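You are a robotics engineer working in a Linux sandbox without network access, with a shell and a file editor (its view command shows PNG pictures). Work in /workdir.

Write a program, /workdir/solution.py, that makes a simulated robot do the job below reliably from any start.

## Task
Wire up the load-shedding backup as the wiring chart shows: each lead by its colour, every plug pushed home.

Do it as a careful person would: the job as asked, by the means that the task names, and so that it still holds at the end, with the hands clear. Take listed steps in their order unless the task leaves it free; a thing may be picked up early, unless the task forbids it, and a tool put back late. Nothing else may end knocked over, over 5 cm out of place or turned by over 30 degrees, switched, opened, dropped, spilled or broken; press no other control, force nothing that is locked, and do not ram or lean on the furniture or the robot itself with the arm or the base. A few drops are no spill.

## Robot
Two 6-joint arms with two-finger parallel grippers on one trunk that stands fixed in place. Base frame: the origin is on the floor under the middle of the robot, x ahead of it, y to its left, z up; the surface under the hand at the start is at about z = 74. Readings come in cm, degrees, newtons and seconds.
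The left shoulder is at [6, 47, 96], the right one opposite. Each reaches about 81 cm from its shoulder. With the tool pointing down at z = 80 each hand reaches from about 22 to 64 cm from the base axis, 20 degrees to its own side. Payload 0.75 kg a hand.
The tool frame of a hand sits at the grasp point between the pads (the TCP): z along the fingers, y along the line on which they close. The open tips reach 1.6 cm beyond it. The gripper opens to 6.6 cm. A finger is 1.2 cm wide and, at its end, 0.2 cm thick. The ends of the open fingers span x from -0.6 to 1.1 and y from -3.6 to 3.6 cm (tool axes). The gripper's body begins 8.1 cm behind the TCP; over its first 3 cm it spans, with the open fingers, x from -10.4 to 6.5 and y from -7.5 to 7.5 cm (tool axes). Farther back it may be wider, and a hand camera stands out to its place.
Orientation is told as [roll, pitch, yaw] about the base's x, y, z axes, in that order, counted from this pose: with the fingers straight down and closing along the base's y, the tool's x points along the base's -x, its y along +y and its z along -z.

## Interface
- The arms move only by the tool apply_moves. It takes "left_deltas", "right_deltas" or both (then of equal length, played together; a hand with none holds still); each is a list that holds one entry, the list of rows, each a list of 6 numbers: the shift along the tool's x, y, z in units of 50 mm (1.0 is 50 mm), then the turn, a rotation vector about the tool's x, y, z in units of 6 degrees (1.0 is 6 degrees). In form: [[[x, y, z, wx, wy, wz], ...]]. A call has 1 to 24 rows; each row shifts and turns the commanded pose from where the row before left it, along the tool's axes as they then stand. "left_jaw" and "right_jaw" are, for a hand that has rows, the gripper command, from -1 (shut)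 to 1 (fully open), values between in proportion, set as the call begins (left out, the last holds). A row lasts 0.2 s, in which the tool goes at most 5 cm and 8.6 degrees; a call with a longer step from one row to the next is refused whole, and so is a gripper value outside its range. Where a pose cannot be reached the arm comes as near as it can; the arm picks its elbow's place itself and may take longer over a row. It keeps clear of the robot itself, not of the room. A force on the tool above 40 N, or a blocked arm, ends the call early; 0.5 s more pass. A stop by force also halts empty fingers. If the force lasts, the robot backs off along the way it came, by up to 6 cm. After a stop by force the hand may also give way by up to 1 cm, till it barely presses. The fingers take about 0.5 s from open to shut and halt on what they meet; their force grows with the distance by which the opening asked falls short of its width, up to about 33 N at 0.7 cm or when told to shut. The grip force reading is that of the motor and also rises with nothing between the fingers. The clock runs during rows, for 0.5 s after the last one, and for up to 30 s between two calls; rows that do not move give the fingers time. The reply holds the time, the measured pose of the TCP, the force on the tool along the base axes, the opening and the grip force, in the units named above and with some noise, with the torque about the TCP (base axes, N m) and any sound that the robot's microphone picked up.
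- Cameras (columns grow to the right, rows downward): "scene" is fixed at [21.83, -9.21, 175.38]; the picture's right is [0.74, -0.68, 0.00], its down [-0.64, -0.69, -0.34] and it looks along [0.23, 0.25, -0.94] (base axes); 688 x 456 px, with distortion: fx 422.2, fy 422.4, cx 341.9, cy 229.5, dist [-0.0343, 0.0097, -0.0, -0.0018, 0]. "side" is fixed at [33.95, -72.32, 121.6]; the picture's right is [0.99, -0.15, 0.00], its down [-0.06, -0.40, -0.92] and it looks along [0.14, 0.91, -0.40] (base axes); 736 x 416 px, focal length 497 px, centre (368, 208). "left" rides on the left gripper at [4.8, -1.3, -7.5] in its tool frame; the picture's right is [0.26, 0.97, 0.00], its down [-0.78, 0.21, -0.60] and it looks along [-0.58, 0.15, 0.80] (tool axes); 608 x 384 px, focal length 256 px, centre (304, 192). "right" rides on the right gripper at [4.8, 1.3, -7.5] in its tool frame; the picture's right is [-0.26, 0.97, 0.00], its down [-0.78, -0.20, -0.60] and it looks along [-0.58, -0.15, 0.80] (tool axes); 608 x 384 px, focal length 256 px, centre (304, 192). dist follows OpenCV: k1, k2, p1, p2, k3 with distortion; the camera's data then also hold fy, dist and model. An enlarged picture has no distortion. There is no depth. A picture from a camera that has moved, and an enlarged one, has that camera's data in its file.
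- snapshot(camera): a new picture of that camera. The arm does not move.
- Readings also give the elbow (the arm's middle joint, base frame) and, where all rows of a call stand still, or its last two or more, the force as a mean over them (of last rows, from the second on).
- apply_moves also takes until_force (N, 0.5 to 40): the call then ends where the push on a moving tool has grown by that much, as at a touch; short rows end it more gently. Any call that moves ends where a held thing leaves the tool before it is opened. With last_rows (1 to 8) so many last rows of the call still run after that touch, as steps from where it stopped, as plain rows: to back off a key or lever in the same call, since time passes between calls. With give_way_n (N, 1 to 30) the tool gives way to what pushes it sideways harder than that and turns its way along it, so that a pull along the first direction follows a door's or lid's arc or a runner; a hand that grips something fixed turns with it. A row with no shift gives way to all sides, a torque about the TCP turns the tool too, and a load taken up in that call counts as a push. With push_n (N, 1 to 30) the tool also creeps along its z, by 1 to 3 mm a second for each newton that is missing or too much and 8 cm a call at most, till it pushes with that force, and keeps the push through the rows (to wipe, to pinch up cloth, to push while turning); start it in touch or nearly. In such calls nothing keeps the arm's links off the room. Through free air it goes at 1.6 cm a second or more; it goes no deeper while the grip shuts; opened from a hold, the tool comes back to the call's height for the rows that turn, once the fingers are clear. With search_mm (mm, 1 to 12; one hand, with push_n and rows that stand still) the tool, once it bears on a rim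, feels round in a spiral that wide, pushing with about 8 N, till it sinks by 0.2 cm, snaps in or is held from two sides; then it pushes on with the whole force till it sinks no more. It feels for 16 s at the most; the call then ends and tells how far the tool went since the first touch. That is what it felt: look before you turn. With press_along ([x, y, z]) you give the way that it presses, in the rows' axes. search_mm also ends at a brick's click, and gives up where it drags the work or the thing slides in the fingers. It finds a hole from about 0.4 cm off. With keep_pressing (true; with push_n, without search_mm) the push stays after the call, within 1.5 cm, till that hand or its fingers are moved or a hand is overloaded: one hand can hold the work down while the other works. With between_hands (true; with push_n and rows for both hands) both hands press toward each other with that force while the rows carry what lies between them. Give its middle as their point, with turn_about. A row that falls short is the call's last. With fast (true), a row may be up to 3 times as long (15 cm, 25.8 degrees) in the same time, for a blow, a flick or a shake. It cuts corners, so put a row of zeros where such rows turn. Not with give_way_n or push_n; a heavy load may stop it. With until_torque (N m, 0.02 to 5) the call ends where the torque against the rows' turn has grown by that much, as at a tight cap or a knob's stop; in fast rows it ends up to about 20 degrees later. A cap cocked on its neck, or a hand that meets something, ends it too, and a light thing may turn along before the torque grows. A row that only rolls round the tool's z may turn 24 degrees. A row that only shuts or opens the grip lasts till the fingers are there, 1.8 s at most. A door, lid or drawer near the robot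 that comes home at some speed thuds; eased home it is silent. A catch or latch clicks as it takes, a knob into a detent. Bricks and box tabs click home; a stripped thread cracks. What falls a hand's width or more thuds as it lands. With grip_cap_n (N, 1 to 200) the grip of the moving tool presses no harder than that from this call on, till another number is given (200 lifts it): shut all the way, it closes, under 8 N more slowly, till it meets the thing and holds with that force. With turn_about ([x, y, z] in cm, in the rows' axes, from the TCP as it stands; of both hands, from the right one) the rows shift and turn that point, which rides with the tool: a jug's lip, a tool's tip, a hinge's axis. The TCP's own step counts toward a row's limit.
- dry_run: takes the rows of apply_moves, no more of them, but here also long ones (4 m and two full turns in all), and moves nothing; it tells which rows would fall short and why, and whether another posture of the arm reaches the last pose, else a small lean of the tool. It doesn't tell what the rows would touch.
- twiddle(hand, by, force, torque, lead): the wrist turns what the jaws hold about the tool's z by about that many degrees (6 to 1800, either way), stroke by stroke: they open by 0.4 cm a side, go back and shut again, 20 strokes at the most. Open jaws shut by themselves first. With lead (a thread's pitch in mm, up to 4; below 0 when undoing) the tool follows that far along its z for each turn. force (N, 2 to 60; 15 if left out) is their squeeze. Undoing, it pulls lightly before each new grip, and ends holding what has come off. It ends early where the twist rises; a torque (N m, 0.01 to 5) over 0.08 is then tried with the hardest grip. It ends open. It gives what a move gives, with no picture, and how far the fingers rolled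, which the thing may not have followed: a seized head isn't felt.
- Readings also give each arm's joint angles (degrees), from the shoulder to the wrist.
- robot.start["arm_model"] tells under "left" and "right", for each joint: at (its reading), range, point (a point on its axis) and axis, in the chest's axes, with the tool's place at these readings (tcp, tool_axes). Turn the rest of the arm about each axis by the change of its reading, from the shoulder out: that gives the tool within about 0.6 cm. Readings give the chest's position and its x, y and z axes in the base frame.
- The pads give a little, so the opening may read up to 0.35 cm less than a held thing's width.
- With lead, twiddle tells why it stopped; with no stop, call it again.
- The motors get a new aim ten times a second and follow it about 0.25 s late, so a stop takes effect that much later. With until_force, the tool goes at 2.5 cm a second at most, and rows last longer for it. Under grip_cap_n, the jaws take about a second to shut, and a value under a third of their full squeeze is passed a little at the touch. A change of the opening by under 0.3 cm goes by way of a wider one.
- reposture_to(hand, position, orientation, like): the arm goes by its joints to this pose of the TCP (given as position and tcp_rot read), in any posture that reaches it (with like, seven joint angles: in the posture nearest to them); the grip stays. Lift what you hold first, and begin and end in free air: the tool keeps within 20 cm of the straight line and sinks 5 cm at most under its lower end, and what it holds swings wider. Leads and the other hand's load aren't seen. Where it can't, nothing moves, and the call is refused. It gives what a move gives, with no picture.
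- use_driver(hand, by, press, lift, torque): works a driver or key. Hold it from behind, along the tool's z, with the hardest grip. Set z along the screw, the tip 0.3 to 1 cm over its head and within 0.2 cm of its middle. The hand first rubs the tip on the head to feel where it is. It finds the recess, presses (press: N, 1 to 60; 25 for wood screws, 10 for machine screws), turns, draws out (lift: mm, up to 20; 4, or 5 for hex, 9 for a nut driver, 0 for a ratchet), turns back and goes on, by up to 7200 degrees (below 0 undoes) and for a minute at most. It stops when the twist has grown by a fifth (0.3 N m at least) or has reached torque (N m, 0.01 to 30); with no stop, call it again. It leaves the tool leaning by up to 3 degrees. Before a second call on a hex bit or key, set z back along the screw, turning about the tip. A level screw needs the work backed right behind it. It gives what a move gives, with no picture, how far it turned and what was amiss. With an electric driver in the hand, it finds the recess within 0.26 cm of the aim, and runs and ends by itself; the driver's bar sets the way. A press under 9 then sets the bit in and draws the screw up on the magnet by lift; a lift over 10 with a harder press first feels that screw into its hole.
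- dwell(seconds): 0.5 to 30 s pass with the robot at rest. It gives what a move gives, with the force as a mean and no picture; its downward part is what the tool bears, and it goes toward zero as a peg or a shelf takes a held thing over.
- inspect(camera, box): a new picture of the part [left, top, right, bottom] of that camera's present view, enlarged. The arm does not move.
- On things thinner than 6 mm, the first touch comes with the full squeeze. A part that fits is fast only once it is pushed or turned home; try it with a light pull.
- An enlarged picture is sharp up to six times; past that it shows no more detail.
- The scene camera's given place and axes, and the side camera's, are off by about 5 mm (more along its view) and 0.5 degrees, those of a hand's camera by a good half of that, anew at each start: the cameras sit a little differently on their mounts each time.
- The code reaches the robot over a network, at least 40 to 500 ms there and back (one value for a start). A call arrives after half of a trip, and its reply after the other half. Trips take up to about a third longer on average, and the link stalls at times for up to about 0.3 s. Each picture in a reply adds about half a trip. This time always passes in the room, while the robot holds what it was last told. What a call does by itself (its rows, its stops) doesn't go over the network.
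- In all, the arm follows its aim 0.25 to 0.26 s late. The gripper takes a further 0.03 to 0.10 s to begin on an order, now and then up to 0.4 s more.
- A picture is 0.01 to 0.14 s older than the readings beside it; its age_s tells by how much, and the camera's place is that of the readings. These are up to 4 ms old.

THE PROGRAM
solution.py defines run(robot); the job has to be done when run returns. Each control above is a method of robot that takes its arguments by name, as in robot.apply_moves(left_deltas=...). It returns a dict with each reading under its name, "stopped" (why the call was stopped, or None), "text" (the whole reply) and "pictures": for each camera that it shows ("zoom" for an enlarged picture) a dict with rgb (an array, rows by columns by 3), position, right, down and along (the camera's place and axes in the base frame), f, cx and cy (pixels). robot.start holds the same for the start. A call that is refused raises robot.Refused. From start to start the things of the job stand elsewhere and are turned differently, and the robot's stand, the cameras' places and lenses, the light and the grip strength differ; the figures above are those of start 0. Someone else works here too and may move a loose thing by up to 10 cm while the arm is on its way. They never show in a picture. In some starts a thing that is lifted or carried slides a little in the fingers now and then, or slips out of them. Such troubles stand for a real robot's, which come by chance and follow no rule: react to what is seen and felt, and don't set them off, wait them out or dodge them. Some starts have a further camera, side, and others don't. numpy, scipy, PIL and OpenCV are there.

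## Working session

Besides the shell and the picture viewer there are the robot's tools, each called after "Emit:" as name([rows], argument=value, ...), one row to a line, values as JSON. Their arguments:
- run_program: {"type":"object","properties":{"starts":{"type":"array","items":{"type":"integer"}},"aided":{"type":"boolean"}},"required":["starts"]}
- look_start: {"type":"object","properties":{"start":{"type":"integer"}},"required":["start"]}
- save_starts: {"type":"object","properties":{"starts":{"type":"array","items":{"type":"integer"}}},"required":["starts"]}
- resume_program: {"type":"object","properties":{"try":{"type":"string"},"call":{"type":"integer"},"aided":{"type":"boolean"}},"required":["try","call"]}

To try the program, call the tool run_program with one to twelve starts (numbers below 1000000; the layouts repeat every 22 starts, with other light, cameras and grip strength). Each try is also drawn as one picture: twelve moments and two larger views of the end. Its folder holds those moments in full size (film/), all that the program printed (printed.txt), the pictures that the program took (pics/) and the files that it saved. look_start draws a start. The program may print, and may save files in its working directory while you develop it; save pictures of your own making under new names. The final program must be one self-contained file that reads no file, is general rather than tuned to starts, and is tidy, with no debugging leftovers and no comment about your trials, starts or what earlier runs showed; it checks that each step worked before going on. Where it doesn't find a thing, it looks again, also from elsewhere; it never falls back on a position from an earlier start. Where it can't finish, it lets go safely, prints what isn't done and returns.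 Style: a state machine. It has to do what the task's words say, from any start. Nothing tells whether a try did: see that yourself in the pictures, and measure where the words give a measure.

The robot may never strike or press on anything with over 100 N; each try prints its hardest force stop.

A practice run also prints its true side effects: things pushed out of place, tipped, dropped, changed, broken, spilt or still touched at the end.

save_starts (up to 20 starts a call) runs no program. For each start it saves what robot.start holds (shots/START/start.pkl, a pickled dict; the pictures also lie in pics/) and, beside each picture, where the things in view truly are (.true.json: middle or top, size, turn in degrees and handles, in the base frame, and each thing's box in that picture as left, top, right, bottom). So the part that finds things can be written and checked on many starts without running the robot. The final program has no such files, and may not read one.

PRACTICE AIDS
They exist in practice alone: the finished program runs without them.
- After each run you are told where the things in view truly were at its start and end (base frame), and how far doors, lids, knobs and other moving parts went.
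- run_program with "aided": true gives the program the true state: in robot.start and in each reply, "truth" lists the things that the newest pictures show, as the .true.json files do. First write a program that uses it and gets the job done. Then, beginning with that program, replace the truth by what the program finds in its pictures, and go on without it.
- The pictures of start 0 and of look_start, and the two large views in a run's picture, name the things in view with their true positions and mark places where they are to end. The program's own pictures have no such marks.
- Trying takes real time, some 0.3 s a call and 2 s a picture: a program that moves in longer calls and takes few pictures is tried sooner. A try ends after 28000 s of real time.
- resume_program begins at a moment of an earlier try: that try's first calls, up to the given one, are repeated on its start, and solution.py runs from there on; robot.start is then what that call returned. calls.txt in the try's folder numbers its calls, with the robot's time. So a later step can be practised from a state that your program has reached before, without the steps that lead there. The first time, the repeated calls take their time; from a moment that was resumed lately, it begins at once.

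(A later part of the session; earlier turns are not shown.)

View /workdir/tmp/m.png

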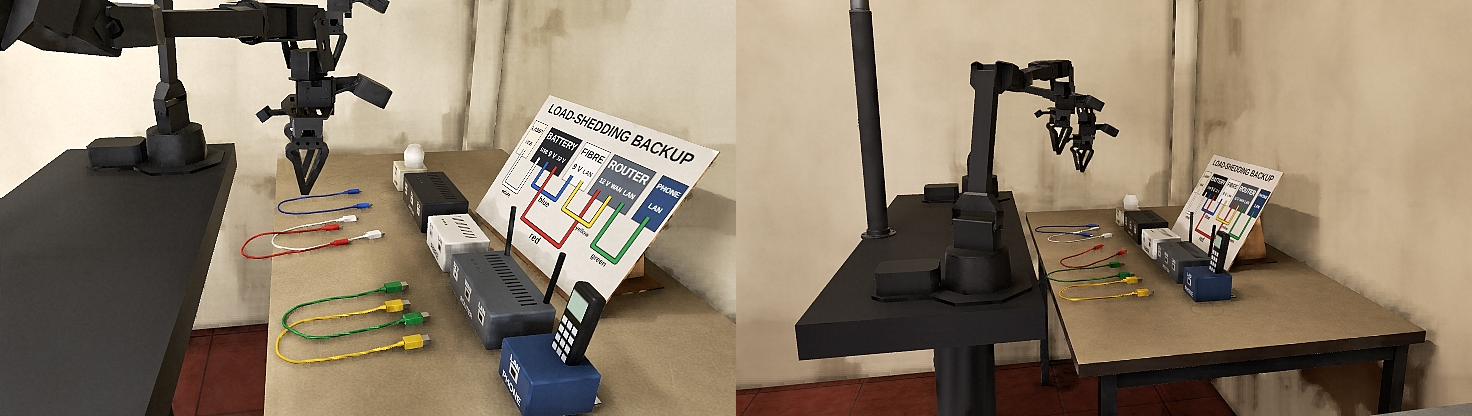

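```bash
cd /workdir && wc -l src/*.py && cat build.sh && cat src/a_head.py src/b_geom.py src/c_panel.py
```

```text
   96 src/a_head.py
  121 src/b_geom.py
  167 src/c_panel.py
  189 src/d_plug.py
  149 src/e_find.py
  224 src/f_arm.py
  560 src/g_job.py
    4 src/z_run.py
 1510 total
#!/bin/bash
# build.sh [extra file]
cd /workdir; cat src/[a-y]_*.py ${1:-src/z_run.py} > solution.py; python3 -m py_compile solution.py && wc -l solution.py
"""Wire up the load-shedding backup: five leads, ten plugs, each pushed home.

The hand cameras do all the measuring. The printed fronts of the devices tell where a camera
truly is, the outline of a plug tells how it lies or sits in the fingers, and the arm is steered
by the difference. Lengths are in cm, in the base frame, unless something else is said.
"""
import re
from dataclasses import dataclass

import cv2
import numpy as np
from scipy import ndimage
from scipy.spatial import cKDTree
from scipy.spatial.transform import Rotation

# ---------------------------------------------------------------------------- the things

TABLE_Z = 74.0
FEET, SOCKET_HEIGHT, NAME_HEIGHT = 0.3, 3.8, 1.43   # over the table
BEZEL = (2.2, 1.6)
TIP_REACH, TIP_BACK, TIP_FRONT = 1.6, 0.7, -0.3     # the end of a finger, in the tool's frame

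CLEARANCE = 1.1                                     # the fingers open so much wider than a plug
SPECK = np.ones((3, 3), np.uint8)

# The wiring chart: the two sockets of each lead, the one farther left first.
WIRING = {
    "white": ("LAMP USB", "BATTERY USB"),
    "blue": ("BATTERY 9 V", "FIBRE 9 V"),
    "red": ("BATTERY 12 V", "ROUTER 12 V"),
    "yellow": ("FIBRE LAN", "ROUTER WAN"),
    "green": ("ROUTER LAN", "PHONE LAN"),
}
COLOUR_OF = {socket: colour for colour, sockets in WIRING.items() for socket in sockets}


@dataclass(frozen=True)
class Device:
    """A box in the row; y is counted along the row from the middle of the fibre box."""
    y: float
    width: float
    height: float
    grey: int
    letter_height: float
    sockets: tuple


DEVICES = {
    "LAMP": Device(37.5, 7, 5.5, 175, 1.165, (("USB", 0, "usb-c"),)),
    "BATTERY": Device(19.5, 19, 6.7, 30, 0.82,
                      (("USB", 6, "usb-a"), ("9 V", 0, "barrel"), ("12 V", -6, "barrel"))),
    "FIBRE": Device(0, 12, 6.0, 192, 1.165, (("9 V", 3, "barrel"), ("LAN", -3, "network"))),
    "ROUTER": Device(-18.5, 18, 5.8, 71, 0.9,
                     (("12 V", 6, "barrel"), ("WAN", 0, "network"), ("LAN", -6, "network"))),
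    "PHONE": Device(-36, 8, 5.7, 54, 1.055, (("LAN", 0, "network"),)),
}
SOCKETS = {f"{name} {label}": (device.y + y, kind)
           for name, device in DEVICES.items() for label, y, kind in device.sockets}
HOLES = {"usb-c": (0.96, 0.38), "usb-a": (1.31, 0.56), "barrel": (0.66, 0.66),
         "network": (1.3, 0.91)}

# The lettering on the fronts: each sign's pitch and strokes, capitals being 69 high.
LETTERS = {
    "A": (72, "6,-10 35,75 66,-10|24,23 50,23"),
    "B": (72, "14,36 14,65 45,64 57,56 57,49 48,36 14,37 14,5 48,6 60,14 61,24 48,37"),
    "E": (67, "56,64 14,64 14,4 58,5|14,35 53,35"),
    "F": (61, "50,65 13,65 13,-9|13,32 48,32"),
    "H": (72, "13,78 13,-9|58,78 58,-9|13,36 58,36"),
    "I": (28, "13,78 13,-9"),
    "L": (61, "14,78 14,4 52,4"),
    "M": (83, "12,-9 14,80 41,6 69,80 71,-9"),
    "N": (72, "13,-9 13,73 59,-5 59,78"),
    "O": (78, "39,66 18,58 10,34 19,11 39,3 60,11 69,35 59,59 39,66"),
    "P": (67, "14,-9 14,65 46,63 56,54 56,39 44,30 14,30"),
    "R": (72, "14,-9 14,65 48,64 60,55 59,41 48,32 14,32|43,30 68,-9"),
    "S": (67, "53,58 39,67 21,66 11,53 17,42 53,31 56,17 44,4 22,6 10,15"),
    "T": (61, "6,64 55,64|31,64 31,-9"),
    "U": (72, "14,78 13,21 20,9 37,3 52,10 59,20 59,78"),
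    "V": (67, "5,77 33,-5 61,77"),
    "W": (94, "4,80 25,-9 47,74 68,-9 89,80"),
    "Y": (67, "5,78 33,29 62,78|33,30 33,-9"),
    "1": (56, "12,55 31,66 31,5|12,4 48,4"),
    "2": (56, "12,55 19,64 37,66 46,51 40,38 14,15 9,4 47,4"),
    "9": (56, "47,37 30,30 18,30 9,45 16,61 34,67 45,50 45,19 35,4 21,3 13,10"),
    " ": (28, ""),
}
KERNING = {"AT": -7, "WA": -5, "RY": -4}


class Setback(Exception):
    """A step did not work as it should."""


class GiveUp(Exception):
    """The job cannot go on."""


# ---------------------------------------------------------------------------- geometry

UP = np.array([0.0, 0.0, 1.0])
AHEAD = np.array([1.0, 0.0, 0.0])
FINGERS_DOWN = np.diag([-1.0, 1.0, -1.0])


def turn(rotvec):
    return Rotation.from_rotvec(rotvec).as_matrix()


def rotvec(matrix):
    return Rotation.from_matrix(matrix).as_rotvec()


def euler(roll, pitch, yaw):
    return Rotation.from_euler("xyz", [roll, pitch, yaw], degrees=True).as_matrix()


def unit(vector):
    return vector / (np.linalg.norm(vector) + 1e-12)


def wrap(degrees):
    return (degrees + 180) % 360 - 180


def grid(*axes):
    """All points whose coordinates come from the given lists."""
    return np.stack(np.meshgrid(*axes, indexing="ij"), axis=-1).reshape(-1, len(axes))


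class Pose:
    """A rigid frame: its axes (the columns of R) and its origin p."""

    def __init__(self, R, p):
        self.R, self.p = np.asarray(R, float), np.asarray(p, float)

    def __matmul__(self, other):
        return Pose(self.R @ other.R, self.R @ other.p + self.p)

    def __call__(self, points):
        return np.asarray(points) @ self.R.T + self.p

    def inverse(self):
        return Pose(self.R.T, -self.R.T @ self.p)

    def shifted(self, by):
        return Pose(self.R, self.p + by)

    def nudged(self, step):
        """Shifted by step[:3] and turned about its origin by the rotation vector step[3:]."""
        return Pose(turn(step[3:]) @ self.R, self.p + step[:3])

    def minus(self, other):
        """The step that nudges the other pose into this one."""
        return np.r_[self.p - other.p, rotvec(self.R @ other.R.T)]

    @property
    def heading(self):
        return np.degrees(np.arctan2(self.R[1, 0], self.R[0, 0]))


def tool_at(point, pitch, heading=0.0):
    """A hand whose fingers lean forward from straight down by minus the pitch."""
    return Pose(euler(0, pitch, heading) @ FINGERS_DOWN, point)


class View:
    """A picture with the pose of its camera: as read, and as believed to be."""

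    def __init__(self, picture):
        self.rgb = np.ascontiguousarray(picture["rgb"], dtype=np.uint8)
        self.f = picture["f"]
        self.centre = np.array([picture["cx"], picture["cy"]]) - 0.5
        axes = np.array([picture["right"], picture["down"], picture["along"]]).T
        self.read = Pose(Rotation.from_matrix(axes).as_matrix(), picture["position"])
        self.pose = self.read

    def project(self, points, pose=None):
        pose = pose or self.pose
        seen = (np.asarray(points, float) - pose.p) @ pose.R
        return seen[..., :2] / np.maximum(seen[..., 2:], 0.5) * self.f + self.centre

    def inside(self, pixels, margin=0):
        size = np.array(self.rgb.shape[1::-1])
        return np.all((pixels >= margin) & (pixels <= size - 1 - margin), axis=-1)

    def silhouette(self, corners):
        """A mask of the pixels that the convex solid with these corners covers."""
        pixels = (np.clip(self.project(corners), -3000, 3000) * 8).round().astype(np.int32)
        mask = np.zeros(self.rgb.shape[:2], np.uint8)
        return cv2.fillConvexPoly(mask, cv2.convexHull(pixels), 1, shift=3)

    def sample(self, image, pixels, border=0):
        """The image's values at a two-dimensional array of pixel places."""
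        pixels = np.clip(pixels, -1e4, 1e4).astype(np.float32)
        return cv2.remap(image, pixels[..., 0], pixels[..., 1], cv2.INTER_LINEAR,
                         borderValue=(border,) * 4)


def solve_pose(pose, prior, spread, misses, rounds=5):
    """The pose near the prior that makes misses(pose), rows in units of noise, robustly small."""
    for slack in np.geomspace(2.0 ** rounds, 2.0, rounds):
        miss = misses(pose)
        slope = np.stack([(misses(pose.nudged(step)) - miss).ravel() / 1e-4
                          for step in np.eye(6) * 1e-4], axis=1)
        weight = np.repeat((1 + (miss ** 2).sum(1) / slack ** 2) ** -2.0, miss.shape[1])
        firmness = np.linalg.inv(spread)
        normal = slope.T @ (slope * weight[:, None]) + firmness
        pull = slope.T @ (weight * miss.ravel()) + firmness @ pose.minus(prior)
        pose = pose.nudged(-np.linalg.solve(normal, pull))
    return pose, np.linalg.inv(normal)


def spread_of(cm, degrees, axes=np.eye(3)):
    """The covariance of a pose that is unsure by so much along and about the given axes."""
    both = np.kron(np.eye(2), axes)
    return both @ np.diag(np.r_[np.ones(3) * cm, np.radians(np.ones(3) * degrees)] ** 2) @ both.T


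# ---------------------------------------------------------------------------- the device fronts

def likeness(image, patch, floor):
    """The patch's correlation at each place of the image; areas flatter than floor count less."""
    patch = patch - patch.mean()
    image = image - image.mean()
    ones = np.ones_like(patch)
    total, squares = (cv2.matchTemplate(part, ones, cv2.TM_CCORR) for part in (image, image ** 2))
    energy = np.maximum(squares - total ** 2 / patch.size, patch.size * floor ** 2)
    return cv2.matchTemplate(image, patch, cv2.TM_CCORR) / np.sqrt(energy * (patch ** 2).sum())


class Fronts:
    """A drawing of the row's fronts, matched to pictures to find where their camera was.

    The row's frame has the base's axes and its origin on the table under the fibre box's front.
    """
    SCALE = 24
    LEFT, RIGHT, TOP, BOTTOM = 44.0, -43.0, 8.5, -1.5

    def __init__(self):
        self.large, self.small = [], []
        self._fine = 4 * self.SCALE
        size = int((self.TOP - self.BOTTOM) * self._fine), int((self.LEFT - self.RIGHT) * self._fine)
        self._sheet = np.full(size, 110, np.uint8)
        for name, device in DEVICES.items():
            self._draw_box(device.y, FEET + device.height / 2, device.width, device.height, device.grey)
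            ink = 200 if device.grey < 120 else 25
            height = device.letter_height
            self._draw_word(name, device.y, NAME_HEIGHT - height / 2, height, ink)
            for label, y, kind in device.sockets:
                self._draw_word(label, device.y + y, SOCKET_HEIGHT + 1.03, 0.865, ink)
                self._draw_socket(device.y + y, kind)
        self.sheet = self._shrunk(self._sheet, 4)

    @staticmethod
    def _shrunk(image, times):
        return cv2.resize(image.astype(np.float32), None, fx=1 / times, fy=1 / times,
                          interpolation=cv2.INTER_AREA)

    def _window(self, y, z, width, height, scale):
        top, left = (self.TOP - z - height / 2) * scale, (self.LEFT - y - width / 2) * scale
        return (slice(round(top), round(top + height * scale)),
                slice(round(left), round(left + width * scale)))

    def _draw_box(self, y, z, width, height, grey):
        self._sheet[self._window(y, z, width, height, self._fine)] = grey

    def _draw_socket(self, y, kind):
        z = SOCKET_HEIGHT
        width, height = HOLES[kind]
        self._draw_box(y, z, *BEZEL, 162)
        if kind == "barrel":
            middle = (np.array([self.LEFT - y, self.TOP - z]) * self._fine - 0.5) * 16
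            cv2.circle(self._sheet, tuple(middle.round().astype(int).tolist()),
                       round(width * 8 * self._fine), 15, -1, shift=4)
        else:
            self._draw_box(y, z, width, height, 15)
        self.large.append((y, z + 0.45, 2.9, 3.0))
        self.small.append((y, z, width + 0.5, height + 0.5))
        for side in (-0.5, 0.5):
            for level in (-0.5, 0.5):
                self.small.append((y + side * (BEZEL[0] - 0.1), z + level * (BEZEL[1] - 0.2), 0.7, 0.6))
                if kind != "barrel":
                    self.small.append((y + side * width, z + level * height, 0.6, 0.55))

    def _draw_word(self, word, y, foot, height, ink):
        unit = height / 69
        pitches = [(LETTERS[sign][0] + KERNING.get(word[k:k + 2], 0)) * unit
                   for k, sign in enumerate(word)]
        band = self._window(y, foot + height / 2, 1, height, self._fine)[0]
        pen = y + sum(pitches) / 2
        self.large.append((y, foot + height / 2, sum(pitches) + 0.4, height + 0.35))
        for sign, pitch in zip(word, pitches):
            for stroke in filter(None, LETTERS[sign][1].split("|")):
                points = np.array([point.split(",") for point in stroke.split()], float) * unit
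                pixels = np.c_[self.LEFT - pen + points[:, 0], self.TOP - foot - points[:, 1]]
                pixels = (pixels * self._fine - [0.5, 0.5 + band.start]) * 16
                cv2.polylines(self._sheet[band], [pixels.round().astype(np.int32)], False, ink,
                              round(13 * unit * self._fine), shift=4)
            if sign not in " I":
                self.small.append((pen - pitch / 2, foot + height / 2, pitch + 0.1, height + 0.25))
            pen -= pitch

    def _flattened(self, view, pose, scale, margin=0.0):
        """The picture as it would look head-on, were its camera at this pose in the row's frame."""
        y = self.LEFT + margin - (np.arange((self.LEFT - self.RIGHT + 2 * margin) * scale) + 0.5) / scale
        z = self.TOP + margin - (np.arange((self.TOP - self.BOTTOM + 2 * margin) * scale) + 0.5) / scale
        plane = np.stack(np.broadcast_arrays(0.0, y[None], z[:, None]), axis=-1)
        grey = cv2.cvtColor(view.rgb, cv2.COLOR_RGB2GRAY).astype(np.float32)
        finer = view.f / np.linalg.norm(pose.p[[0, 2]] - [0, SOCKET_HEIGHT]) / scale
        if finer > 1.3:
            grey = cv2.GaussianBlur(grey, (0, 0), 0.4 * finer)
        return view.sample(grey, view.project(plane, pose))

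    def _matches(self, view, pose, patches, reach, least):
        """Pairs of a point on the fronts and the pixel where its surroundings were recognised."""
        scale, pad = self.SCALE, round(reach * self.SCALE) + 1
        flat = cv2.GaussianBlur(self._flattened(view, pose, scale, pad / scale), (0, 0), 0.8)
        coarser = scale * np.linalg.norm(pose.p[[0, 2]] - [0, SOCKET_HEIGHT]) / view.f
        sheet = cv2.GaussianBlur(self.sheet, (0, 0), np.hypot(0.9, 0.9 * coarser))
        points, found = [], []
        for y, z, width, height in patches:
            corners = [[0, y - width / 2, z - height / 2], [0, y + width / 2, z + height / 2]]
            if not view.inside(view.project(corners, pose)).all():
                continue
            rows, columns = self._window(y, z, width, height, scale)
            around = flat[rows.start:rows.stop + 2 * pad, columns.start:columns.stop + 2 * pad]
            score = likeness(around, sheet[rows, columns], 4)
            r, c = np.unravel_index(score.argmax(), score.shape)
            if score[r, c] < least or not (0 < r < 2 * pad and 0 < c < 2 * pad):
                continue
            peak = [k + (a - b) / (2 * (a + b - 2 * score[r, c]) - 1e-9) for k, a, b in
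                    ((c, score[r, c - 1], score[r, c + 1]), (r, score[r - 1, c], score[r + 1, c]))]
            points.append([0, y, z])
            found.append([0, y - (peak[0] - pad) / scale, z - (peak[1] - pad) / scale])
        return np.reshape(points, (-1, 3)), view.project(np.reshape(found, (-1, 3)), pose)

    def fit(self, view, pose, prior, spread, reaches):
        """From a guess: the camera's pose in the row's frame, its covariance, the features that agree."""
        result = prior, spread, 0
        for reach in reaches:
            patches, least = (self.large, 0.62) if reach > 0.7 else (self.small, 0.86)
            points, pixels = self._matches(view, pose, patches, reach, least)
            if len(points) < 2:
                continue
            per_cm = view.f / ((points - pose.p) @ pose.R[:, 2])
            noise = np.hypot(0.3, per_cm * (0.06 if reach > 0.7 else 0.012))[:, None]

            def misses(trial):
                return (view.project(points, trial) - pixels) / noise

            pose, covariance = solve_pose(pose, prior, spread, misses)
            agreeing = int((np.linalg.norm(misses(pose), axis=1) < 2.5).sum())
            result = pose, covariance, agreeing if reach <= 0.7 else 0
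        return result

    def shows_hole(self, view, socket):
        """Whether the socket's empty hole is seen."""
        y, kind = SOCKETS[socket]
        patch = y, SOCKET_HEIGHT, HOLES[kind][0] + 0.5, HOLES[kind][1] + 0.5
        return len(self._matches(view, view.pose, [patch], 0.35, 0.8)[0]) > 0

    def search(self, view):
        """The camera's pose in the row's frame, knowing only its height and rough direction."""
        scale, margin, guesses = 6, 14.0, []
        sheet = cv2.GaussianBlur(self._shrunk(self.sheet, self.SCALE // scale), (0, 0), 0.6)
        for distance in np.geomspace(14, 52, 24):
            pose = Pose(view.pose.R, [-distance, *view.pose.p[1:]])
            flat = self._flattened(view, pose, scale, margin)[9 * scale:-9 * scale]
            for device in DEVICES.values():
                if len(device.sockets) < 2:
                    continue
                rows, columns = self._window(device.y, 3.3, device.width - 2, 5.4, scale)
                score = likeness(flat, sheet[rows, columns], 12)
                r, c = np.unravel_index(score.argmax(), score.shape)
                lower = (r - rows.start) / scale + 9 - margin
                tilt = (np.arctan2(pose.p[2] - 3 + lower, distance)
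                        - np.arctan2(pose.p[2] - 3, distance))
                shift = (c - columns.start) / scale - margin
                guesses.append((score[r, c], pose.nudged(np.array([0, shift, 0, 0, -tilt, 0]))))
        guesses.sort(key=lambda guess: -guess[0])
        fits = [self.fit(view, pose, pose, spread_of([4, 4, 1], 4), (1.4, 1.0, 0.4, 0.2))
                for _, pose in guesses[:4]]
        return max(fits, key=lambda fit: fit[2])
```

```bash
cd /workdir && cat src/d_plug.py src/e_find.py
```

```text
# ---------------------------------------------------------------------------- the plugs

class Shape:
    """A plug. Its frame sits in the middle of the body's front: x along the nose, z up."""
    BOOT = 1.0
    CORD = 0.22

    def __init__(self, kind, width, height, length, nose, rounding=0.14, boot=(0.405, 0.27)):
        self.kind, self.width, self.height = kind, width, height
        self.length, self.nose = length, nose
        if kind == "barrel":
            self.body = np.vstack([self._ring(x, width / 2 - inset) for x, inset in (
                (0, rounding), (-rounding, 0), (rounding - length, 0), (-length, rounding))])
        else:
            signs = np.array(np.meshgrid(*[[-1, 1]] * 3)).reshape(3, -1).T
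            bulge = np.array(np.meshgrid(*[[0, 1]] * 3)).reshape(3, -1).T[1:]
            bulge = rounding * bulge / np.linalg.norm(bulge, axis=1, keepdims=True)
            corner = np.array([length, width, height]) / 2 - rounding
            self.body = (signs[:, None] * (corner + bulge)).reshape(-1, 3) - [length / 2, 0, 0]
        end = -length - self.BOOT
        self.boot = np.vstack([self._ring(-length, boot[0]), self._ring(end, boot[1])])
        self.cord = np.vstack([self._ring(end, self.CORD), self._ring(end - 1.5, self.CORD)])
        self.middle, self.tail = np.array([-length / 2, 0, 0]), np.array([end, 0, 0])

    @staticmethod
    def _ring(x, radius):
        angles = np.radians(np.arange(0, 360, 20))
        return np.c_[np.full(len(angles), x), radius * np.cos(angles), radius * np.sin(angles)]

    def lying(self, middle, heading):
        """The pose in which the plug lies on the table with its body's middle over this point."""
        R = euler(0, 0, heading)
        return Pose(R, np.r_[middle[:2], self.height / 2] - R @ self.middle)

    def grasp(self, pitch, behind=0.8):
        """The hand's pose in the plug's frame: fingertips just off the table, behind the front."""
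        R = tool_at(np.zeros(3), pitch).R
        corners = np.array([[TIP_FRONT, 0, TIP_REACH], [TIP_BACK, 0, TIP_REACH]]) @ R.T
        return Pose(R, [-behind - corners[:, 0].max(), 0, 0.06 - self.height / 2 - corners[:, 2].min()])


SHAPES = {shape.kind: shape for shape in (
    Shape("network", 1.5, 1.3, 2.8, 1.2), Shape("barrel", 1.2, 1.2, 2.8, 0.8, 0.04),
    Shape("usb-a", 1.7, 1.0, 2.8, 0.8), Shape("usb-c", 1.4, 0.9, 2.8, 0.6))}


def tints(rgb):
    """Redness, blueness and brightness on logarithmic scales, so that shade shifts only the last."""
    logs = np.log(np.asarray(rgb, np.float32) + 12)
    return np.stack([logs[..., 0] - logs[..., 1], logs[..., 2] - logs[..., 1], logs.mean(-1)], -1)


class Outline:
    """Fits the outline of a plug to a picture, leaving out the pixels of a mask of things in front."""

    def __init__(self, view, shape, hidden):
        self.view, self.shape, self.open = view, shape, 1 - hidden

    def _hull(self, part, pose):
        pixels = self.view.project(pose(part)).astype(np.float32)
        order = cv2.convexHull(pixels, returnPoints=False).ravel()
        return part[order], pixels[order]

    def drawn(self, pose, parts):
        return np.max([self.view.silhouette(pose(part)) for part in parts], axis=0)

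    def _per_cm(self, pose):
        return self.view.f / max((pose(self.shape.middle) - self.view.pose.p) @ self.view.pose.R[:, 2], 1)

    def overlap(self, pose, mask):
        """How well the plug at this pose covers the mask's pixels near it, from 0 to 1."""
        shape = self.shape
        radius = min(round(2.8 * self._per_cm(pose)), 400)
        corner = self.view.project(pose(shape.middle)).round().astype(int) - radius
        low = np.maximum(corner, 0)
        high = np.minimum(corner + 2 * radius + 1, mask.shape[::-1])
        if (high - low < radius).any():
            return 0.0
        plug, near = np.zeros((2, *(high - low)[::-1]), np.uint8)
        for part in (shape.body, shape.boot, shape.cord):
            pixels = np.clip(self._hull(part, pose)[1] - low, -2000, 2000)
            cv2.fillConvexPoly(plug, (pixels * 8).round().astype(np.int32), 1, shift=3)
        cv2.circle(near, tuple((corner + radius - low).tolist()), radius, 1, -1)
        near &= self.open[low[1]:high[1], low[0]:high[0]]
        seen = mask[low[1]:high[1], low[0]:high[0]]
        return np.count_nonzero(plug & seen & near) / max(np.count_nonzero((plug | seen) & near), 1)

    def climb(self, pose, mask, steps):
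        """Nudge the plug by the given steps, then by halves of them, while its overlap grows."""
        centre = Pose(np.eye(3), self.shape.middle)
        best = self.overlap(pose, mask)
        for size in (1, 1, 1, 0.5, 0.5):
            for step in (*steps, *-np.array(steps)):
                trial = (pose @ centre).nudged(size * np.array(step)) @ centre.inverse()
                score = self.overlap(trial, mask)
                if score > best:
                    best, pose = score, trial
        return pose, best

    def _rim(self, pose):
        """Points of the plug that lie on its outline, with the outline's normals in the picture."""
        shape, per_cm = self.shape, self._per_cm(pose)
        parts = [self._hull(part, pose) for part in (shape.body, shape.boot, shape.cord)]
        points, normals = [], []
        for k, (corners, pixels) in enumerate(parts[:2]):
            sides = np.roll(pixels, -1, axis=0) - pixels
            lengths = np.linalg.norm(sides, axis=1) + 1e-6
            ends = np.cumsum(lengths)
            for along in np.arange(0, ends[-1], 0.1 * per_cm):
                i = np.searchsorted(ends, along)
                share = 1 - (ends[i] - along) / lengths[i]
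                pixel = tuple(float(v) for v in pixels[i] + share * sides[i])
                if all(cv2.pointPolygonTest(other, pixel, True) < -0.1 * per_cm
                       for j, (_, other) in enumerate(parts) if j != k):
                    points.append(corners[i] + share * (corners[(i + 1) % len(corners)] - corners[i]))
                    normals.append(np.array([sides[i, 1], -sides[i, 0]]) / lengths[i])
        return np.reshape(points, (-1, 3)), np.reshape(normals, (-1, 2))

    def _belonging(self, pose, doubt):
        """For each pixel, from 1 if its colour is seen only on the plug to -1 if only around it."""
        shape, per_cm = self.shape, self._per_cm(pose)
        plug = self.drawn(pose, (shape.body, shape.boot))
        depth = cv2.distanceTransform(plug, cv2.DIST_L2, 3) / per_cm
        gap = cv2.distanceTransform(1 - (plug | self.drawn(pose, [shape.cord])), cv2.DIST_L2, 3) / per_cm
        colours = tints(cv2.GaussianBlur(self.view.rgb, (0, 0), 0.8))
        bins = np.clip((colours - [-2.4, -2.4, 2.4]) / [0.05, 0.05, 0.16], 0, [95, 95, 20]).astype(int)
        index = np.ravel_multi_index(np.moveaxis(bins, -1, 0), (96, 96, 21))
        shares = []
        for region in ((depth > 0.8 * doubt) & (self.open > 0), (gap > doubt) & (gap < 1.0)):
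            counts = np.bincount(index[region], minlength=96 * 96 * 21).reshape(96, 96, 21)
            counts = (counts / max(region.sum(), 1)).astype(np.float32)
            shares.append(ndimage.gaussian_filter(counts, 0.8)
                          + 0.2 * ndimage.gaussian_filter(counts, (4, 4, 2)))
        return ((shares[0] - shares[1]) / (shares[0] + shares[1] + 1e-7)).ravel()[index]

    def _edges(self, pose, belonging, reach):
        """Where the plug's colour ends near each point of the outline, and how clearly."""
        view, per_cm = self.view, self._per_cm(pose)
        points, normals = self._rim(pose)
        pixels = view.project(pose(points))
        shown = view.sample(self.open, pixels[None], 1)[0] > 0
        points, normals, pixels = points[shown], normals[shown], pixels[shown]
        if not shown.any():
            return points, normals, pixels, 0
        width = max(2, round(0.1 * per_cm))
        span = max(2, round(reach * per_cm)) + width
        steps = np.arange(-span, span + 1)
        lines = pixels[:, None] + normals[:, None] * steps[:, None]
        beside = normals[:, None, ::-1] * [1, -1] * 0.03 * per_cm
        inner, colour = (np.mean([view.sample(image, lines + k * beside) for k in (-1, 0, 1)], axis=0)
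                         for image in (belonging, view.rgb.astype(np.float32)))
        kernel = np.r_[np.ones(width), 0, -np.ones(width)] / (2 * width)
        fall = ndimage.correlate1d(inner, kernel, axis=1)
        fall[:, :width] = fall[:, -width:] = 0
        best = (fall * (1 - 0.3 * (steps / span) ** 2)).argmax(1)
        change = np.linalg.norm(ndimage.gaussian_filter1d(colour, 0.8, axis=1, order=1), axis=2)
        weight = change ** 3 * (np.abs(steps - steps[best, None]) <= max(2, width / 2)) + 1e-9
        found = pixels + normals * ((weight * steps).sum(1) / weight.sum(1))[:, None]
        clear = (fall[np.arange(len(best)), best] > 0.45) & view.inside(found, 3)
        return points[clear], normals[clear], found[clear], len(points)

    def fit(self, pose, prior, spread, reaches=(0.3, 0.2, 0.1)):
        """The plug's pose and the share of its outline that the picture bears out."""
        support = 0.0
        for reach in reaches:
            points, normals, found, total = self._edges(pose, self._belonging(pose, reach), reach)
            if len(points) < 12:
                return pose, 0.0
            noise = np.hypot(0.5, 0.02 * self._per_cm(pose))

            def misses(trial):
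                return ((self.view.project(trial(points)) - found) * normals).sum(1)[:, None] / noise

            pose = solve_pose(pose, prior, spread, misses, 3)[0]
            support = (np.abs(misses(pose)) < 2).sum() / total
        return pose, support

    def best_fit(self, pose, spread, steps):
        """As fit, but where the pose is not borne out, also from the poses a given step away."""
        best = self.fit(pose, pose, spread)
        for step in steps:
            if best[1] > 0.8:
                break
            start = pose.nudged(np.kron(np.eye(2), pose.R) @ step)
            trial = self.fit(start, start, spread)
            best = trial if trial[1] > best[1] + 0.08 else best
        return best


@dataclass(eq=False)
class Sighting:
    """A plug seen lying on the table."""
    colour: str
    shape: Shape
    pose: Pose
    score: float = 1.0

    @property
    def middle(self):
        return self.pose(self.shape.middle)

    @property
    def level(self):
        return self.shape.lying(self.middle, self.pose.heading)


class Scene:
    """What one picture shows of the leads. The table's tint is taken from it unless it is given."""

    def __init__(self, view, table=None):
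        self.view = view
        rows, columns = np.indices(view.rgb.shape[:2])
        rays = np.dstack([(np.dstack([columns, rows]) - view.centre) / view.f, np.ones(rows.shape)])
        rays = rays @ view.pose.R.T
        self.range = (view.pose.p[2] - 0.6) / np.maximum(-rays[..., 2], 1e-3)
        self.ground = view.pose.p + rays * self.range[..., None]
        self.zone = (self.ground[..., 0] < -0.7) & (self.ground[..., 0] > -30) & (self.range < 48)
        colours = tints(cv2.GaussianBlur(view.rgb, (0, 0), 0.8))
        if table is None:
            table = colours[self.zone] if self.zone.any() else colours.reshape(-1, 3)
            table = np.median(table[table[:, 2] >= np.percentile(table[:, 2], 40)], axis=0)
        self.table = table
        red, blue, bright = np.moveaxis(colours - table, -1, 0)
        self.dark = bright < -1.15
        self.masks = {colour: cv2.morphologyEx(mask.astype(np.uint8), cv2.MORPH_OPEN, SPECK)
                      for colour, mask in {
            "white": (blue > 0.11) & (blue < 0.5) & (abs(red + 0.1) < 0.15) & (bright > -0.1),
            "blue": (blue > 0.55) & (red < -0.27),
            "red": red > 0.55,
            "yellow": (blue < -0.48) & (red > -0.25) & (red < 0.45),
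            "green": (red < -0.42) & (blue < 0.1),
        }.items()}

    def others(self, *colours):
        """A mask of the leads that have none of these colours."""
        masks = [mask for colour, mask in self.masks.items() if colour not in colours]
        return cv2.dilate(np.max(masks, axis=0), SPECK)

    def share(self, mask, points):
        """The share of the points that fall on the mask."""
        return self.view.sample(mask.astype(np.float32), self.view.project(points)[None]).mean()

    def _thick_spots(self, colour):
        """Places on the table where the colour, bridged under other cords, is wider than a cord."""
        mask, size = self.masks[colour], 2 * round(self.view.f / 70) + 1
        closed = cv2.morphologyEx(mask, cv2.MORPH_CLOSE, np.ones((size, size), np.uint8))
        thickness = cv2.distanceTransform(mask | (closed & self.others(colour)), cv2.DIST_L2, 5)
        thickness = thickness * self.range / self.view.f * self.zone
        for _ in range(5):
            peak = np.unravel_index(thickness.argmax(), thickness.shape)
            if thickness[peak] < 0.42:
                break
            if thickness[peak] < 1.4:
                yield self.ground[peak]
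            thickness[np.linalg.norm(self.ground - self.ground[peak], axis=2) < 2.8] = 0

    def _plug_at(self, spot, colour, shape):
        mask = self.masks[colour]
        outline = Outline(self.view, shape, self.others(colour) & (1 - mask))
        guesses = [shape.lying(spot + along * euler(0, 0, heading)[:, 0], heading)
                   for heading in range(0, 360, 20) for along in (-0.3, 0.5)]
        guess = max(guesses, key=lambda pose: outline.overlap(pose, mask))
        steps = np.diag([0.2, 0.2, 0, 0, 0, np.radians(6)])[[0, 1, 5]]
        guess = outline.climb(guess, mask, steps)[0]
        pose, support = outline.fit(guess, guess, spread_of([1, 1, 0.15], [2.5, 2.5, 15]))
        return Sighting(colour, shape, pose, min(support, outline.overlap(pose, mask) + 0.1))

    def plugs(self, colour, kinds):
        """The plugs of this colour and these kinds that lie in view, the clearest first."""
        found = [max((self._plug_at(spot, colour, SHAPES[kind]) for kind in kinds),
                     key=lambda plug: plug.score) for spot in self._thick_spots(colour)]
        return sorted((plug for plug in found if plug.score > 0.66), key=lambda plug: -plug.score)

    def _in_the_way(self, colour, frame, length, inner, outer):
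        """The area of leads in a strip along the frame's x; its own colour may fill the middle."""
        strip = frame(grid(np.linspace(-length / 2, length / 2, 15), np.linspace(-outer, outer, 21), 0))
        beside = np.tile(np.abs(np.linspace(-outer, outer, 21)) > inner, 15)
        own = self.share(self.masks[colour], strip[beside]) * beside.mean()
        return (own + self.share(self.others(colour), strip)) * length * 2 * outer

    def entangled(self, plug):
        """Whether a cord lies on the plug or where the fingers would come down beside it."""
        half, frame = plug.shape.width / 2, Pose(plug.pose.R, plug.pose([-1.6, 0, 0]))
        return self._in_the_way(plug.colour, frame, 2.0, half + 0.25, half + CLEARANCE / 2 + 0.1) > 0.15

    def free_cord(self, plug):
        """Follow the plug's cord to where it lies free: a frame there, and how far behind the plug."""
        own, others = self.masks[plug.colour], self.others(plug.colour)
        frame, spots = plug.pose.shifted(plug.pose(plug.shape.tail) - plug.pose.p), []
        stretch = grid(np.linspace(-1.6, -0.3, 10), [-0.12, 0.12], 0)
        for step in range(1, 13):
            point = np.r_[frame.p[:2], plug.middle[2] - min(0.08 * step, 0.35)]
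            trials = [(self.share(own, trial(stretch)) + 0.5 * self.share(others, trial(stretch))
                       - 0.003 * abs(bend), trial) for bend in range(-40, 41, 5)
                      for trial in [Pose(euler(0, 0, frame.heading + bend), point)]]
            score, frame = max(trials, key=lambda trial: trial[0])
            if score < 0.3:
                break
            frame = frame.shifted(-0.8 * frame.R[:, 0])
            clutter = self._in_the_way(plug.colour, frame, 2.2, 0.55, 1.25)
            spots.append((clutter + 0.02 * step, frame, 0.8 * step - plug.shape.tail[0]))
        if not spots:
            raise Setback(f"the cord of the {plug.colour} plug is not seen")
        return min(spots, key=lambda spot: spot[0])[1:]

    def clearance(self, points):
        """How far each point of the table is from any lead and from what the picture hides."""
        taken = (self.others() > 0) | self.dark
        taken[[0, -1]] = taken[:, [0, -1]] = True
        distance = cKDTree(self.ground[taken][::3, :2]).query(points[..., :2])[0]
        return distance * self.view.inside(self.view.project(points))


def camera_on_hand(view, mount, opening):
    """Where the camera truly sits in the tool's frame, from the fingertips' corners; or None."""
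    colours = tints(cv2.GaussianBlur(view.rgb, (0, 0), 0.8))
    colours -= np.median(colours[:len(colours) // 2].reshape(-1, 3), axis=0)
    dark = (colours[..., 2] < -0.4) & (abs(colours[..., 0]) < 0.35) & (abs(colours[..., 1]) < 0.55)
    stout = ndimage.distance_transform_edt(dark) > 6
    labels, _ = ndimage.label(dark & (ndimage.distance_transform_edt(~stout) < 11))
    across, through = [], []
    for side in (-1, 1):
        corner = np.array([TIP_BACK, side * opening / 2, TIP_REACH])
        tip, beyond = view.project([corner, corner + [0.8, -0.6 * side, 0]], mount)
        pixels = np.argwhere(labels)[:, ::-1]
        pixels = pixels[np.linalg.norm(pixels - tip, axis=1) < 2 * np.linalg.norm(beyond - tip)]
        if len(pixels) < 200:
            return None
        owners = labels[pixels[:, 1], pixels[:, 0]]
        pixels = pixels[owners == np.bincount(owners).argmax()]
        ray = mount.R @ np.r_[(pixels[np.argmax(pixels @ (beyond - tip))] - view.centre) / view.f, 1]
        across.append(np.eye(3) - np.outer(ray, ray) / (ray @ ray))
        through.append(across[-1] @ corner)
    place, miss = np.linalg.lstsq(np.vstack(across), np.concatenate(through), rcond=None)[:2]
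    if miss[0] > 0.1 ** 2 or np.linalg.norm(place - mount.p) > 1.6:
        return None
    return Pose(mount.R, place)
```

```bash
cd /workdir && cat src/f_arm.py
```

```text
# ---------------------------------------------------------------------------- the arms

def heading_of(hand):
    return wrap(hand.heading + 180)


def drawn_back(hand, level, along):
    """The hand moved back over the table, and then back along its fingers."""
    return hand.shifted(-level * euler(0, 0, heading_of(hand))[:, 0] - along * hand.R[:, 2])


class Arm:
    """One arm, steered in the row's frame.

    The readings of its joints are each off by some angle. A Kalman filter learns these errors and
    the row's place from the bearings that the camera takes; what it leaves over is the `rest`.
    """
    REST = spread_of(0.1, 0.25)

    def __init__(self, robot, side):
        self.robot, self.side = robot, side
        self.outward = 1 if side == "left" else -1
        self.sounds, self.table_tint = [], None
        self._take(robot.start)
        self.aim = self.read
        self.offset, self.errors, self.rest = np.array([-55.0, 0.0, -TABLE_Z]), np.zeros(6), np.zeros(6)
        self.doubt = np.diag(np.r_[8, 10, 0.5, np.radians([1, 0.8, 0.8, 3, 2, 2])] ** 2)
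        self.camera = View(robot.start["pictures"][side])
        self.mount = self.eye = self.read.inverse() @ self.camera.read
        self._measure_links(robot.start["arm_model"][side], robot.start["chest position"])

    def _measure_links(self, model, chest):
        shoulder, elbow, wrist = np.array(model["point"])[[1, 3, 5]]
        self.shoulder = shoulder + chest
        self.upper_arm, self.forearm, self.hand = (
            np.linalg.norm(link) for link in (elbow - shoulder, wrist - elbow, model["tcp"] - wrist))
        lean = np.degrees(np.arccos((elbow - shoulder)[2] / self.upper_arm))
        self.most_lean = lean + model["range"][1][1] - model["at"][1]

    def _take(self, reply):
        side = self.side
        self.read = Pose(euler(*reply[f"{side}_tcp_rot"]) @ FINGERS_DOWN, reply[f"{side}_position"])
        self.angles = np.array(reply[f"{side}_joint angles"])
        self.width = reply[f"{side}_gripper_width"]
        self.reply = reply
        self._listen(reply)

    def _listen(self, reply):
        self.sounds += re.findall(r"\w+", " ".join(re.findall("heard:(.*)", reply.get("text", ""))))

    # ---- where the hand is

    def _joints(self, hand):
        """A point on each joint's axis, and the axes, for a pose of the hand in the base frame."""
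        wrist = hand([0, 0, -self.hand])
        span = wrist - self.shoulder
        length, outward = np.linalg.norm(span), unit(span * [1, 1, 0])
        cosine = (self.upper_arm ** 2 + length ** 2 - self.forearm ** 2) / (2 * self.upper_arm * length)
        lean = np.arccos(span[2] / length) - np.arccos(min(cosine, 1))
        elbow = self.shoulder + self.upper_arm * (np.sin(lean) * outward + np.cos(lean) * UP)
        across, forearm, fingers = np.cross(UP, outward), unit(wrist - elbow), hand.R[:, 2]
        return (np.array([self.shoulder, self.shoulder, elbow, wrist, wrist, wrist]),
                np.array([UP, across, across, forearm, unit(np.cross(forearm, fingers)), fingers]))

    def _skewed(self, hand, errors):
        """Where the hand comes when each joint is turned by its error."""
        points, axes = self._joints(hand)
        for point, R in zip(points[::-1], turn(axes * errors[:, None])[::-1]):
            hand = Pose(R, point - R @ point) @ hand
        return hand

    @property
    def pose(self):
        return self._skewed(self.read, self.errors).shifted(self.offset).nudged(self.rest)

    def as_read(self, pose):
        return self._skewed(pose.nudged(-self.rest).shifted(-self.offset), -self.errors)

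    def _slope(self):
        """How the camera's pose changes with the row's place and with the joints' errors."""
        points, axes = self._joints(self.read)
        levers = np.cross(axes, self.read(self.eye.p) - points)
        return np.hstack([np.eye(6)[:, :3], np.hstack([levers, axes]).T])

    def expected_camera(self):
        """Where the filter puts the camera, and the covariance of that."""
        slope = self._slope()
        return self.pose.nudged(-self.rest) @ self.eye, slope @ self.doubt @ slope.T + self.REST

    def correct(self, camera, spread):
        """Take in the camera's pose and covariance as a fit gave them that began from the expected ones."""
        expected, before = self.expected_camera()
        gain = self.doubt @ self._slope().T @ np.linalg.inv(before)
        step = gain @ camera.minus(expected)
        self.offset, self.errors, self.rest = self.offset + step[:3], self.errors + step[3:], np.zeros(6)
        self.doubt = self.doubt - gain @ (before - spread) @ gain.T
        self.rest = (camera @ self.eye.inverse()).minus(self.pose)

    def spare(self, pose):
        """The degrees that are left at this pose, to a joint's end or to the wrist's dead point."""
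        hand = self.as_read(pose)
        (shoulder, _, elbow, wrist, _, _), (_, across, _, forearm, hinge, fingers) = self._joints(hand)
        if np.linalg.norm(wrist - elbow) > self.forearm + 0.01 or np.linalg.norm((wrist - shoulder)[:2]) < 14:
            return -90.0
        lean, roll, bend, spin = np.degrees(np.arccos(np.clip(
            [unit(elbow - shoulder) @ UP, across @ hinge, forearm @ fingers, hinge @ hand.R[:, 1]], -1, 1)))
        return min(self.most_lean - lean, bend - 7, 120 - bend, 100 - roll, 160 - spin)

    def room(self, pose):
        """The same for working at this pose and drawing back from it; nil if it meets the devices."""
        bulk = pose(np.vstack([grid([-1.5, 2.2], [-4.8, 4.8], [-4.4]), grid([-1.5, 6.5], [-7.5, 7.5], [-8.1])]))
        if np.any((bulk[:, 0] > -0.5) & (bulk[:, 2] < 8)):
            return 0.0
        return min(self.spare(pose), self.spare(drawn_back(pose, 2.2, 4.0)))

    def upright(self, point, heading=0.0):
        """The hand at a point, as steep as it reaches: that keeps the wrist off its dead point."""
        poses = [tool_at(point, pitch, heading) for pitch in range(0, -49, -8)]
        return max(poses, key=lambda pose: min(self.spare(pose), 5))

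    def facing(self, point, distance, pitch, heading, ahead):
        """The hand's pose whose camera sees the point so many degrees ahead of the fingers' axis."""
        hand = tool_at(np.zeros(3), pitch, heading)
        sight = hand.R @ [-np.sin(np.radians(ahead)), 0, np.cos(np.radians(ahead))]
        return hand.shifted(point - distance * sight - hand(self.eye.p))

    def near_finger(self, view):
        """A mask of the finger on the camera's side, which hides a part of what it holds."""
        inner = self.width / 2 - 0.03
        corners = [(x, y, TIP_REACH + 0.04) for x in (TIP_FRONT, TIP_BACK + 0.05) for y in (inner, inner + 0.3)]
        corners += [(x, y, TIP_REACH - 6) for x in (-1.3, 2.15) for y in (inner, inner + 3.5)]
        return view.silhouette(self.pose(np.array(corners) * [1, np.sign(self.eye.p[1]), 1]))

    def _picture(self, at, zoom):
        if at is None:
            reply = self.robot.snapshot(camera=self.side)
        else:
            whole = np.array(self.camera.rgb.shape[1::-1])
            size = whole / zoom
            corner = np.clip(self.camera.project(at, self.pose @ self.eye) - size / 2, 0, whole - size)
            reply = self.robot.inspect(camera=self.side, box=np.r_[corner, corner + size].tolist())
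        self._listen(reply)
        return View(reply["pictures"][self.side if at is None else "zoom"])

    def look(self, at=None, zoom=1.0):
        """A picture from the hand's camera at rest, enlarged around a point if one is given."""
        for _ in range(3):
            view, before = self._picture(at, zoom), self.read
            self.read = view.read @ self.mount.inverse()
            if np.linalg.norm(self.read.p - before.p) < 0.12:
                break
        view.pose = self.pose @ self.eye
        return view

    # ---- moving

    def _send(self, aims, opening=None, **options):
        """Command one row for each aim; returns why the rows were stopped, or None."""
        if opening is not None:
            options[f"{self.side}_jaw"] = float(np.clip(opening / 3.3 - 1, -1, 1))
        for first in range(0, len(aims), 24):
            rows = []
            for aim in aims[first:first + 24]:
                step = self.aim.inverse() @ aim
                rows.append(np.r_[step.p / 5, np.degrees(rotvec(step.R)) / 6].tolist())
                self.aim = aim
            self._take(self.robot.apply_moves(**{f"{self.side}_deltas": [rows]}, **options))
            if self.reply["stopped"]:
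                self.aim = self.read
                return self.reply["stopped"]
        return None

    @staticmethod
    def _count(step, pace):
        return int(max(np.linalg.norm(step[:3]) / pace, np.degrees(np.linalg.norm(step[3:])) / 6)) + 1

    def _follow(self, aims, **options):
        stopped = self._send(aims, **options)
        if stopped:
            raise Setback(f"the {self.side} arm was {stopped}")

    def go(self, *poses, pace=3.0, **options):
        """Move through the poses, to within the play of the joints; pace is in cm a row."""
        for route in (poses, poses[-1:]):
            aims = [self.aim]
            for pose in route:
                step = self.as_read(pose).minus(aims[-1])
                count, start = self._count(step, pace), aims[-1]
                aims += [start.nudged(step * (k + 1) / count) for k in range(count)]
            self._follow(aims[1:], **options)
            miss = self.aim.minus(self.read)
            if np.linalg.norm(miss[:3]) < 2.5 and np.linalg.norm(miss[3:]) < np.radians(8):
                return
            self.aim = self.read
        raise Setback(f"the {self.side} arm fell short of its goal")

    def glide(self, pose):
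        """Ease on in the direction of the last move, so that friction keeps the lag as it is."""
        step = self.as_read(pose).minus(self.read)
        shares = np.linspace(0, 1, self._count(step, 0.4) + 4)[1:]
        self._follow([self.aim.nudged(step * share * (2 - share)) for share in shares])

    def shut(self, force=200):
        self._follow([self.aim] * 4, opening=0, grip_cap_n=force)

    def let_go(self):
        self._follow([self.aim] * 3, opening=self.width + CLEARANCE + 0.1)

    def press(self, force, search):
        """Push toward the row, feeling round for a hole; True if something snapped in."""
        heard, along = len(self.sounds), self.pose.R.T @ AHEAD
        self._send([self.aim] * 3, push_n=force, press_along=along.tolist(), search_mm=search)
        self.aim = self.read
        return "snap" in self.sounds[heard:]

    def unwind(self):
        """Take the usual posture again if the wrist has gone through its dead point."""
        waist, shoulder, _, elbow, roll, bend, _ = self.angles.tolist()
        if bend < 0 or abs(roll) > 110:
            angles = Rotation.from_matrix(self.aim.R @ FINGERS_DOWN).as_euler("xyz", degrees=True)
            self._take(self.robot.reposture_to(
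                hand=self.side, position=self.aim.p.tolist(), orientation=angles.tolist(),
                like=[waist, shoulder, 0, elbow, 0, 45, waist]))
```

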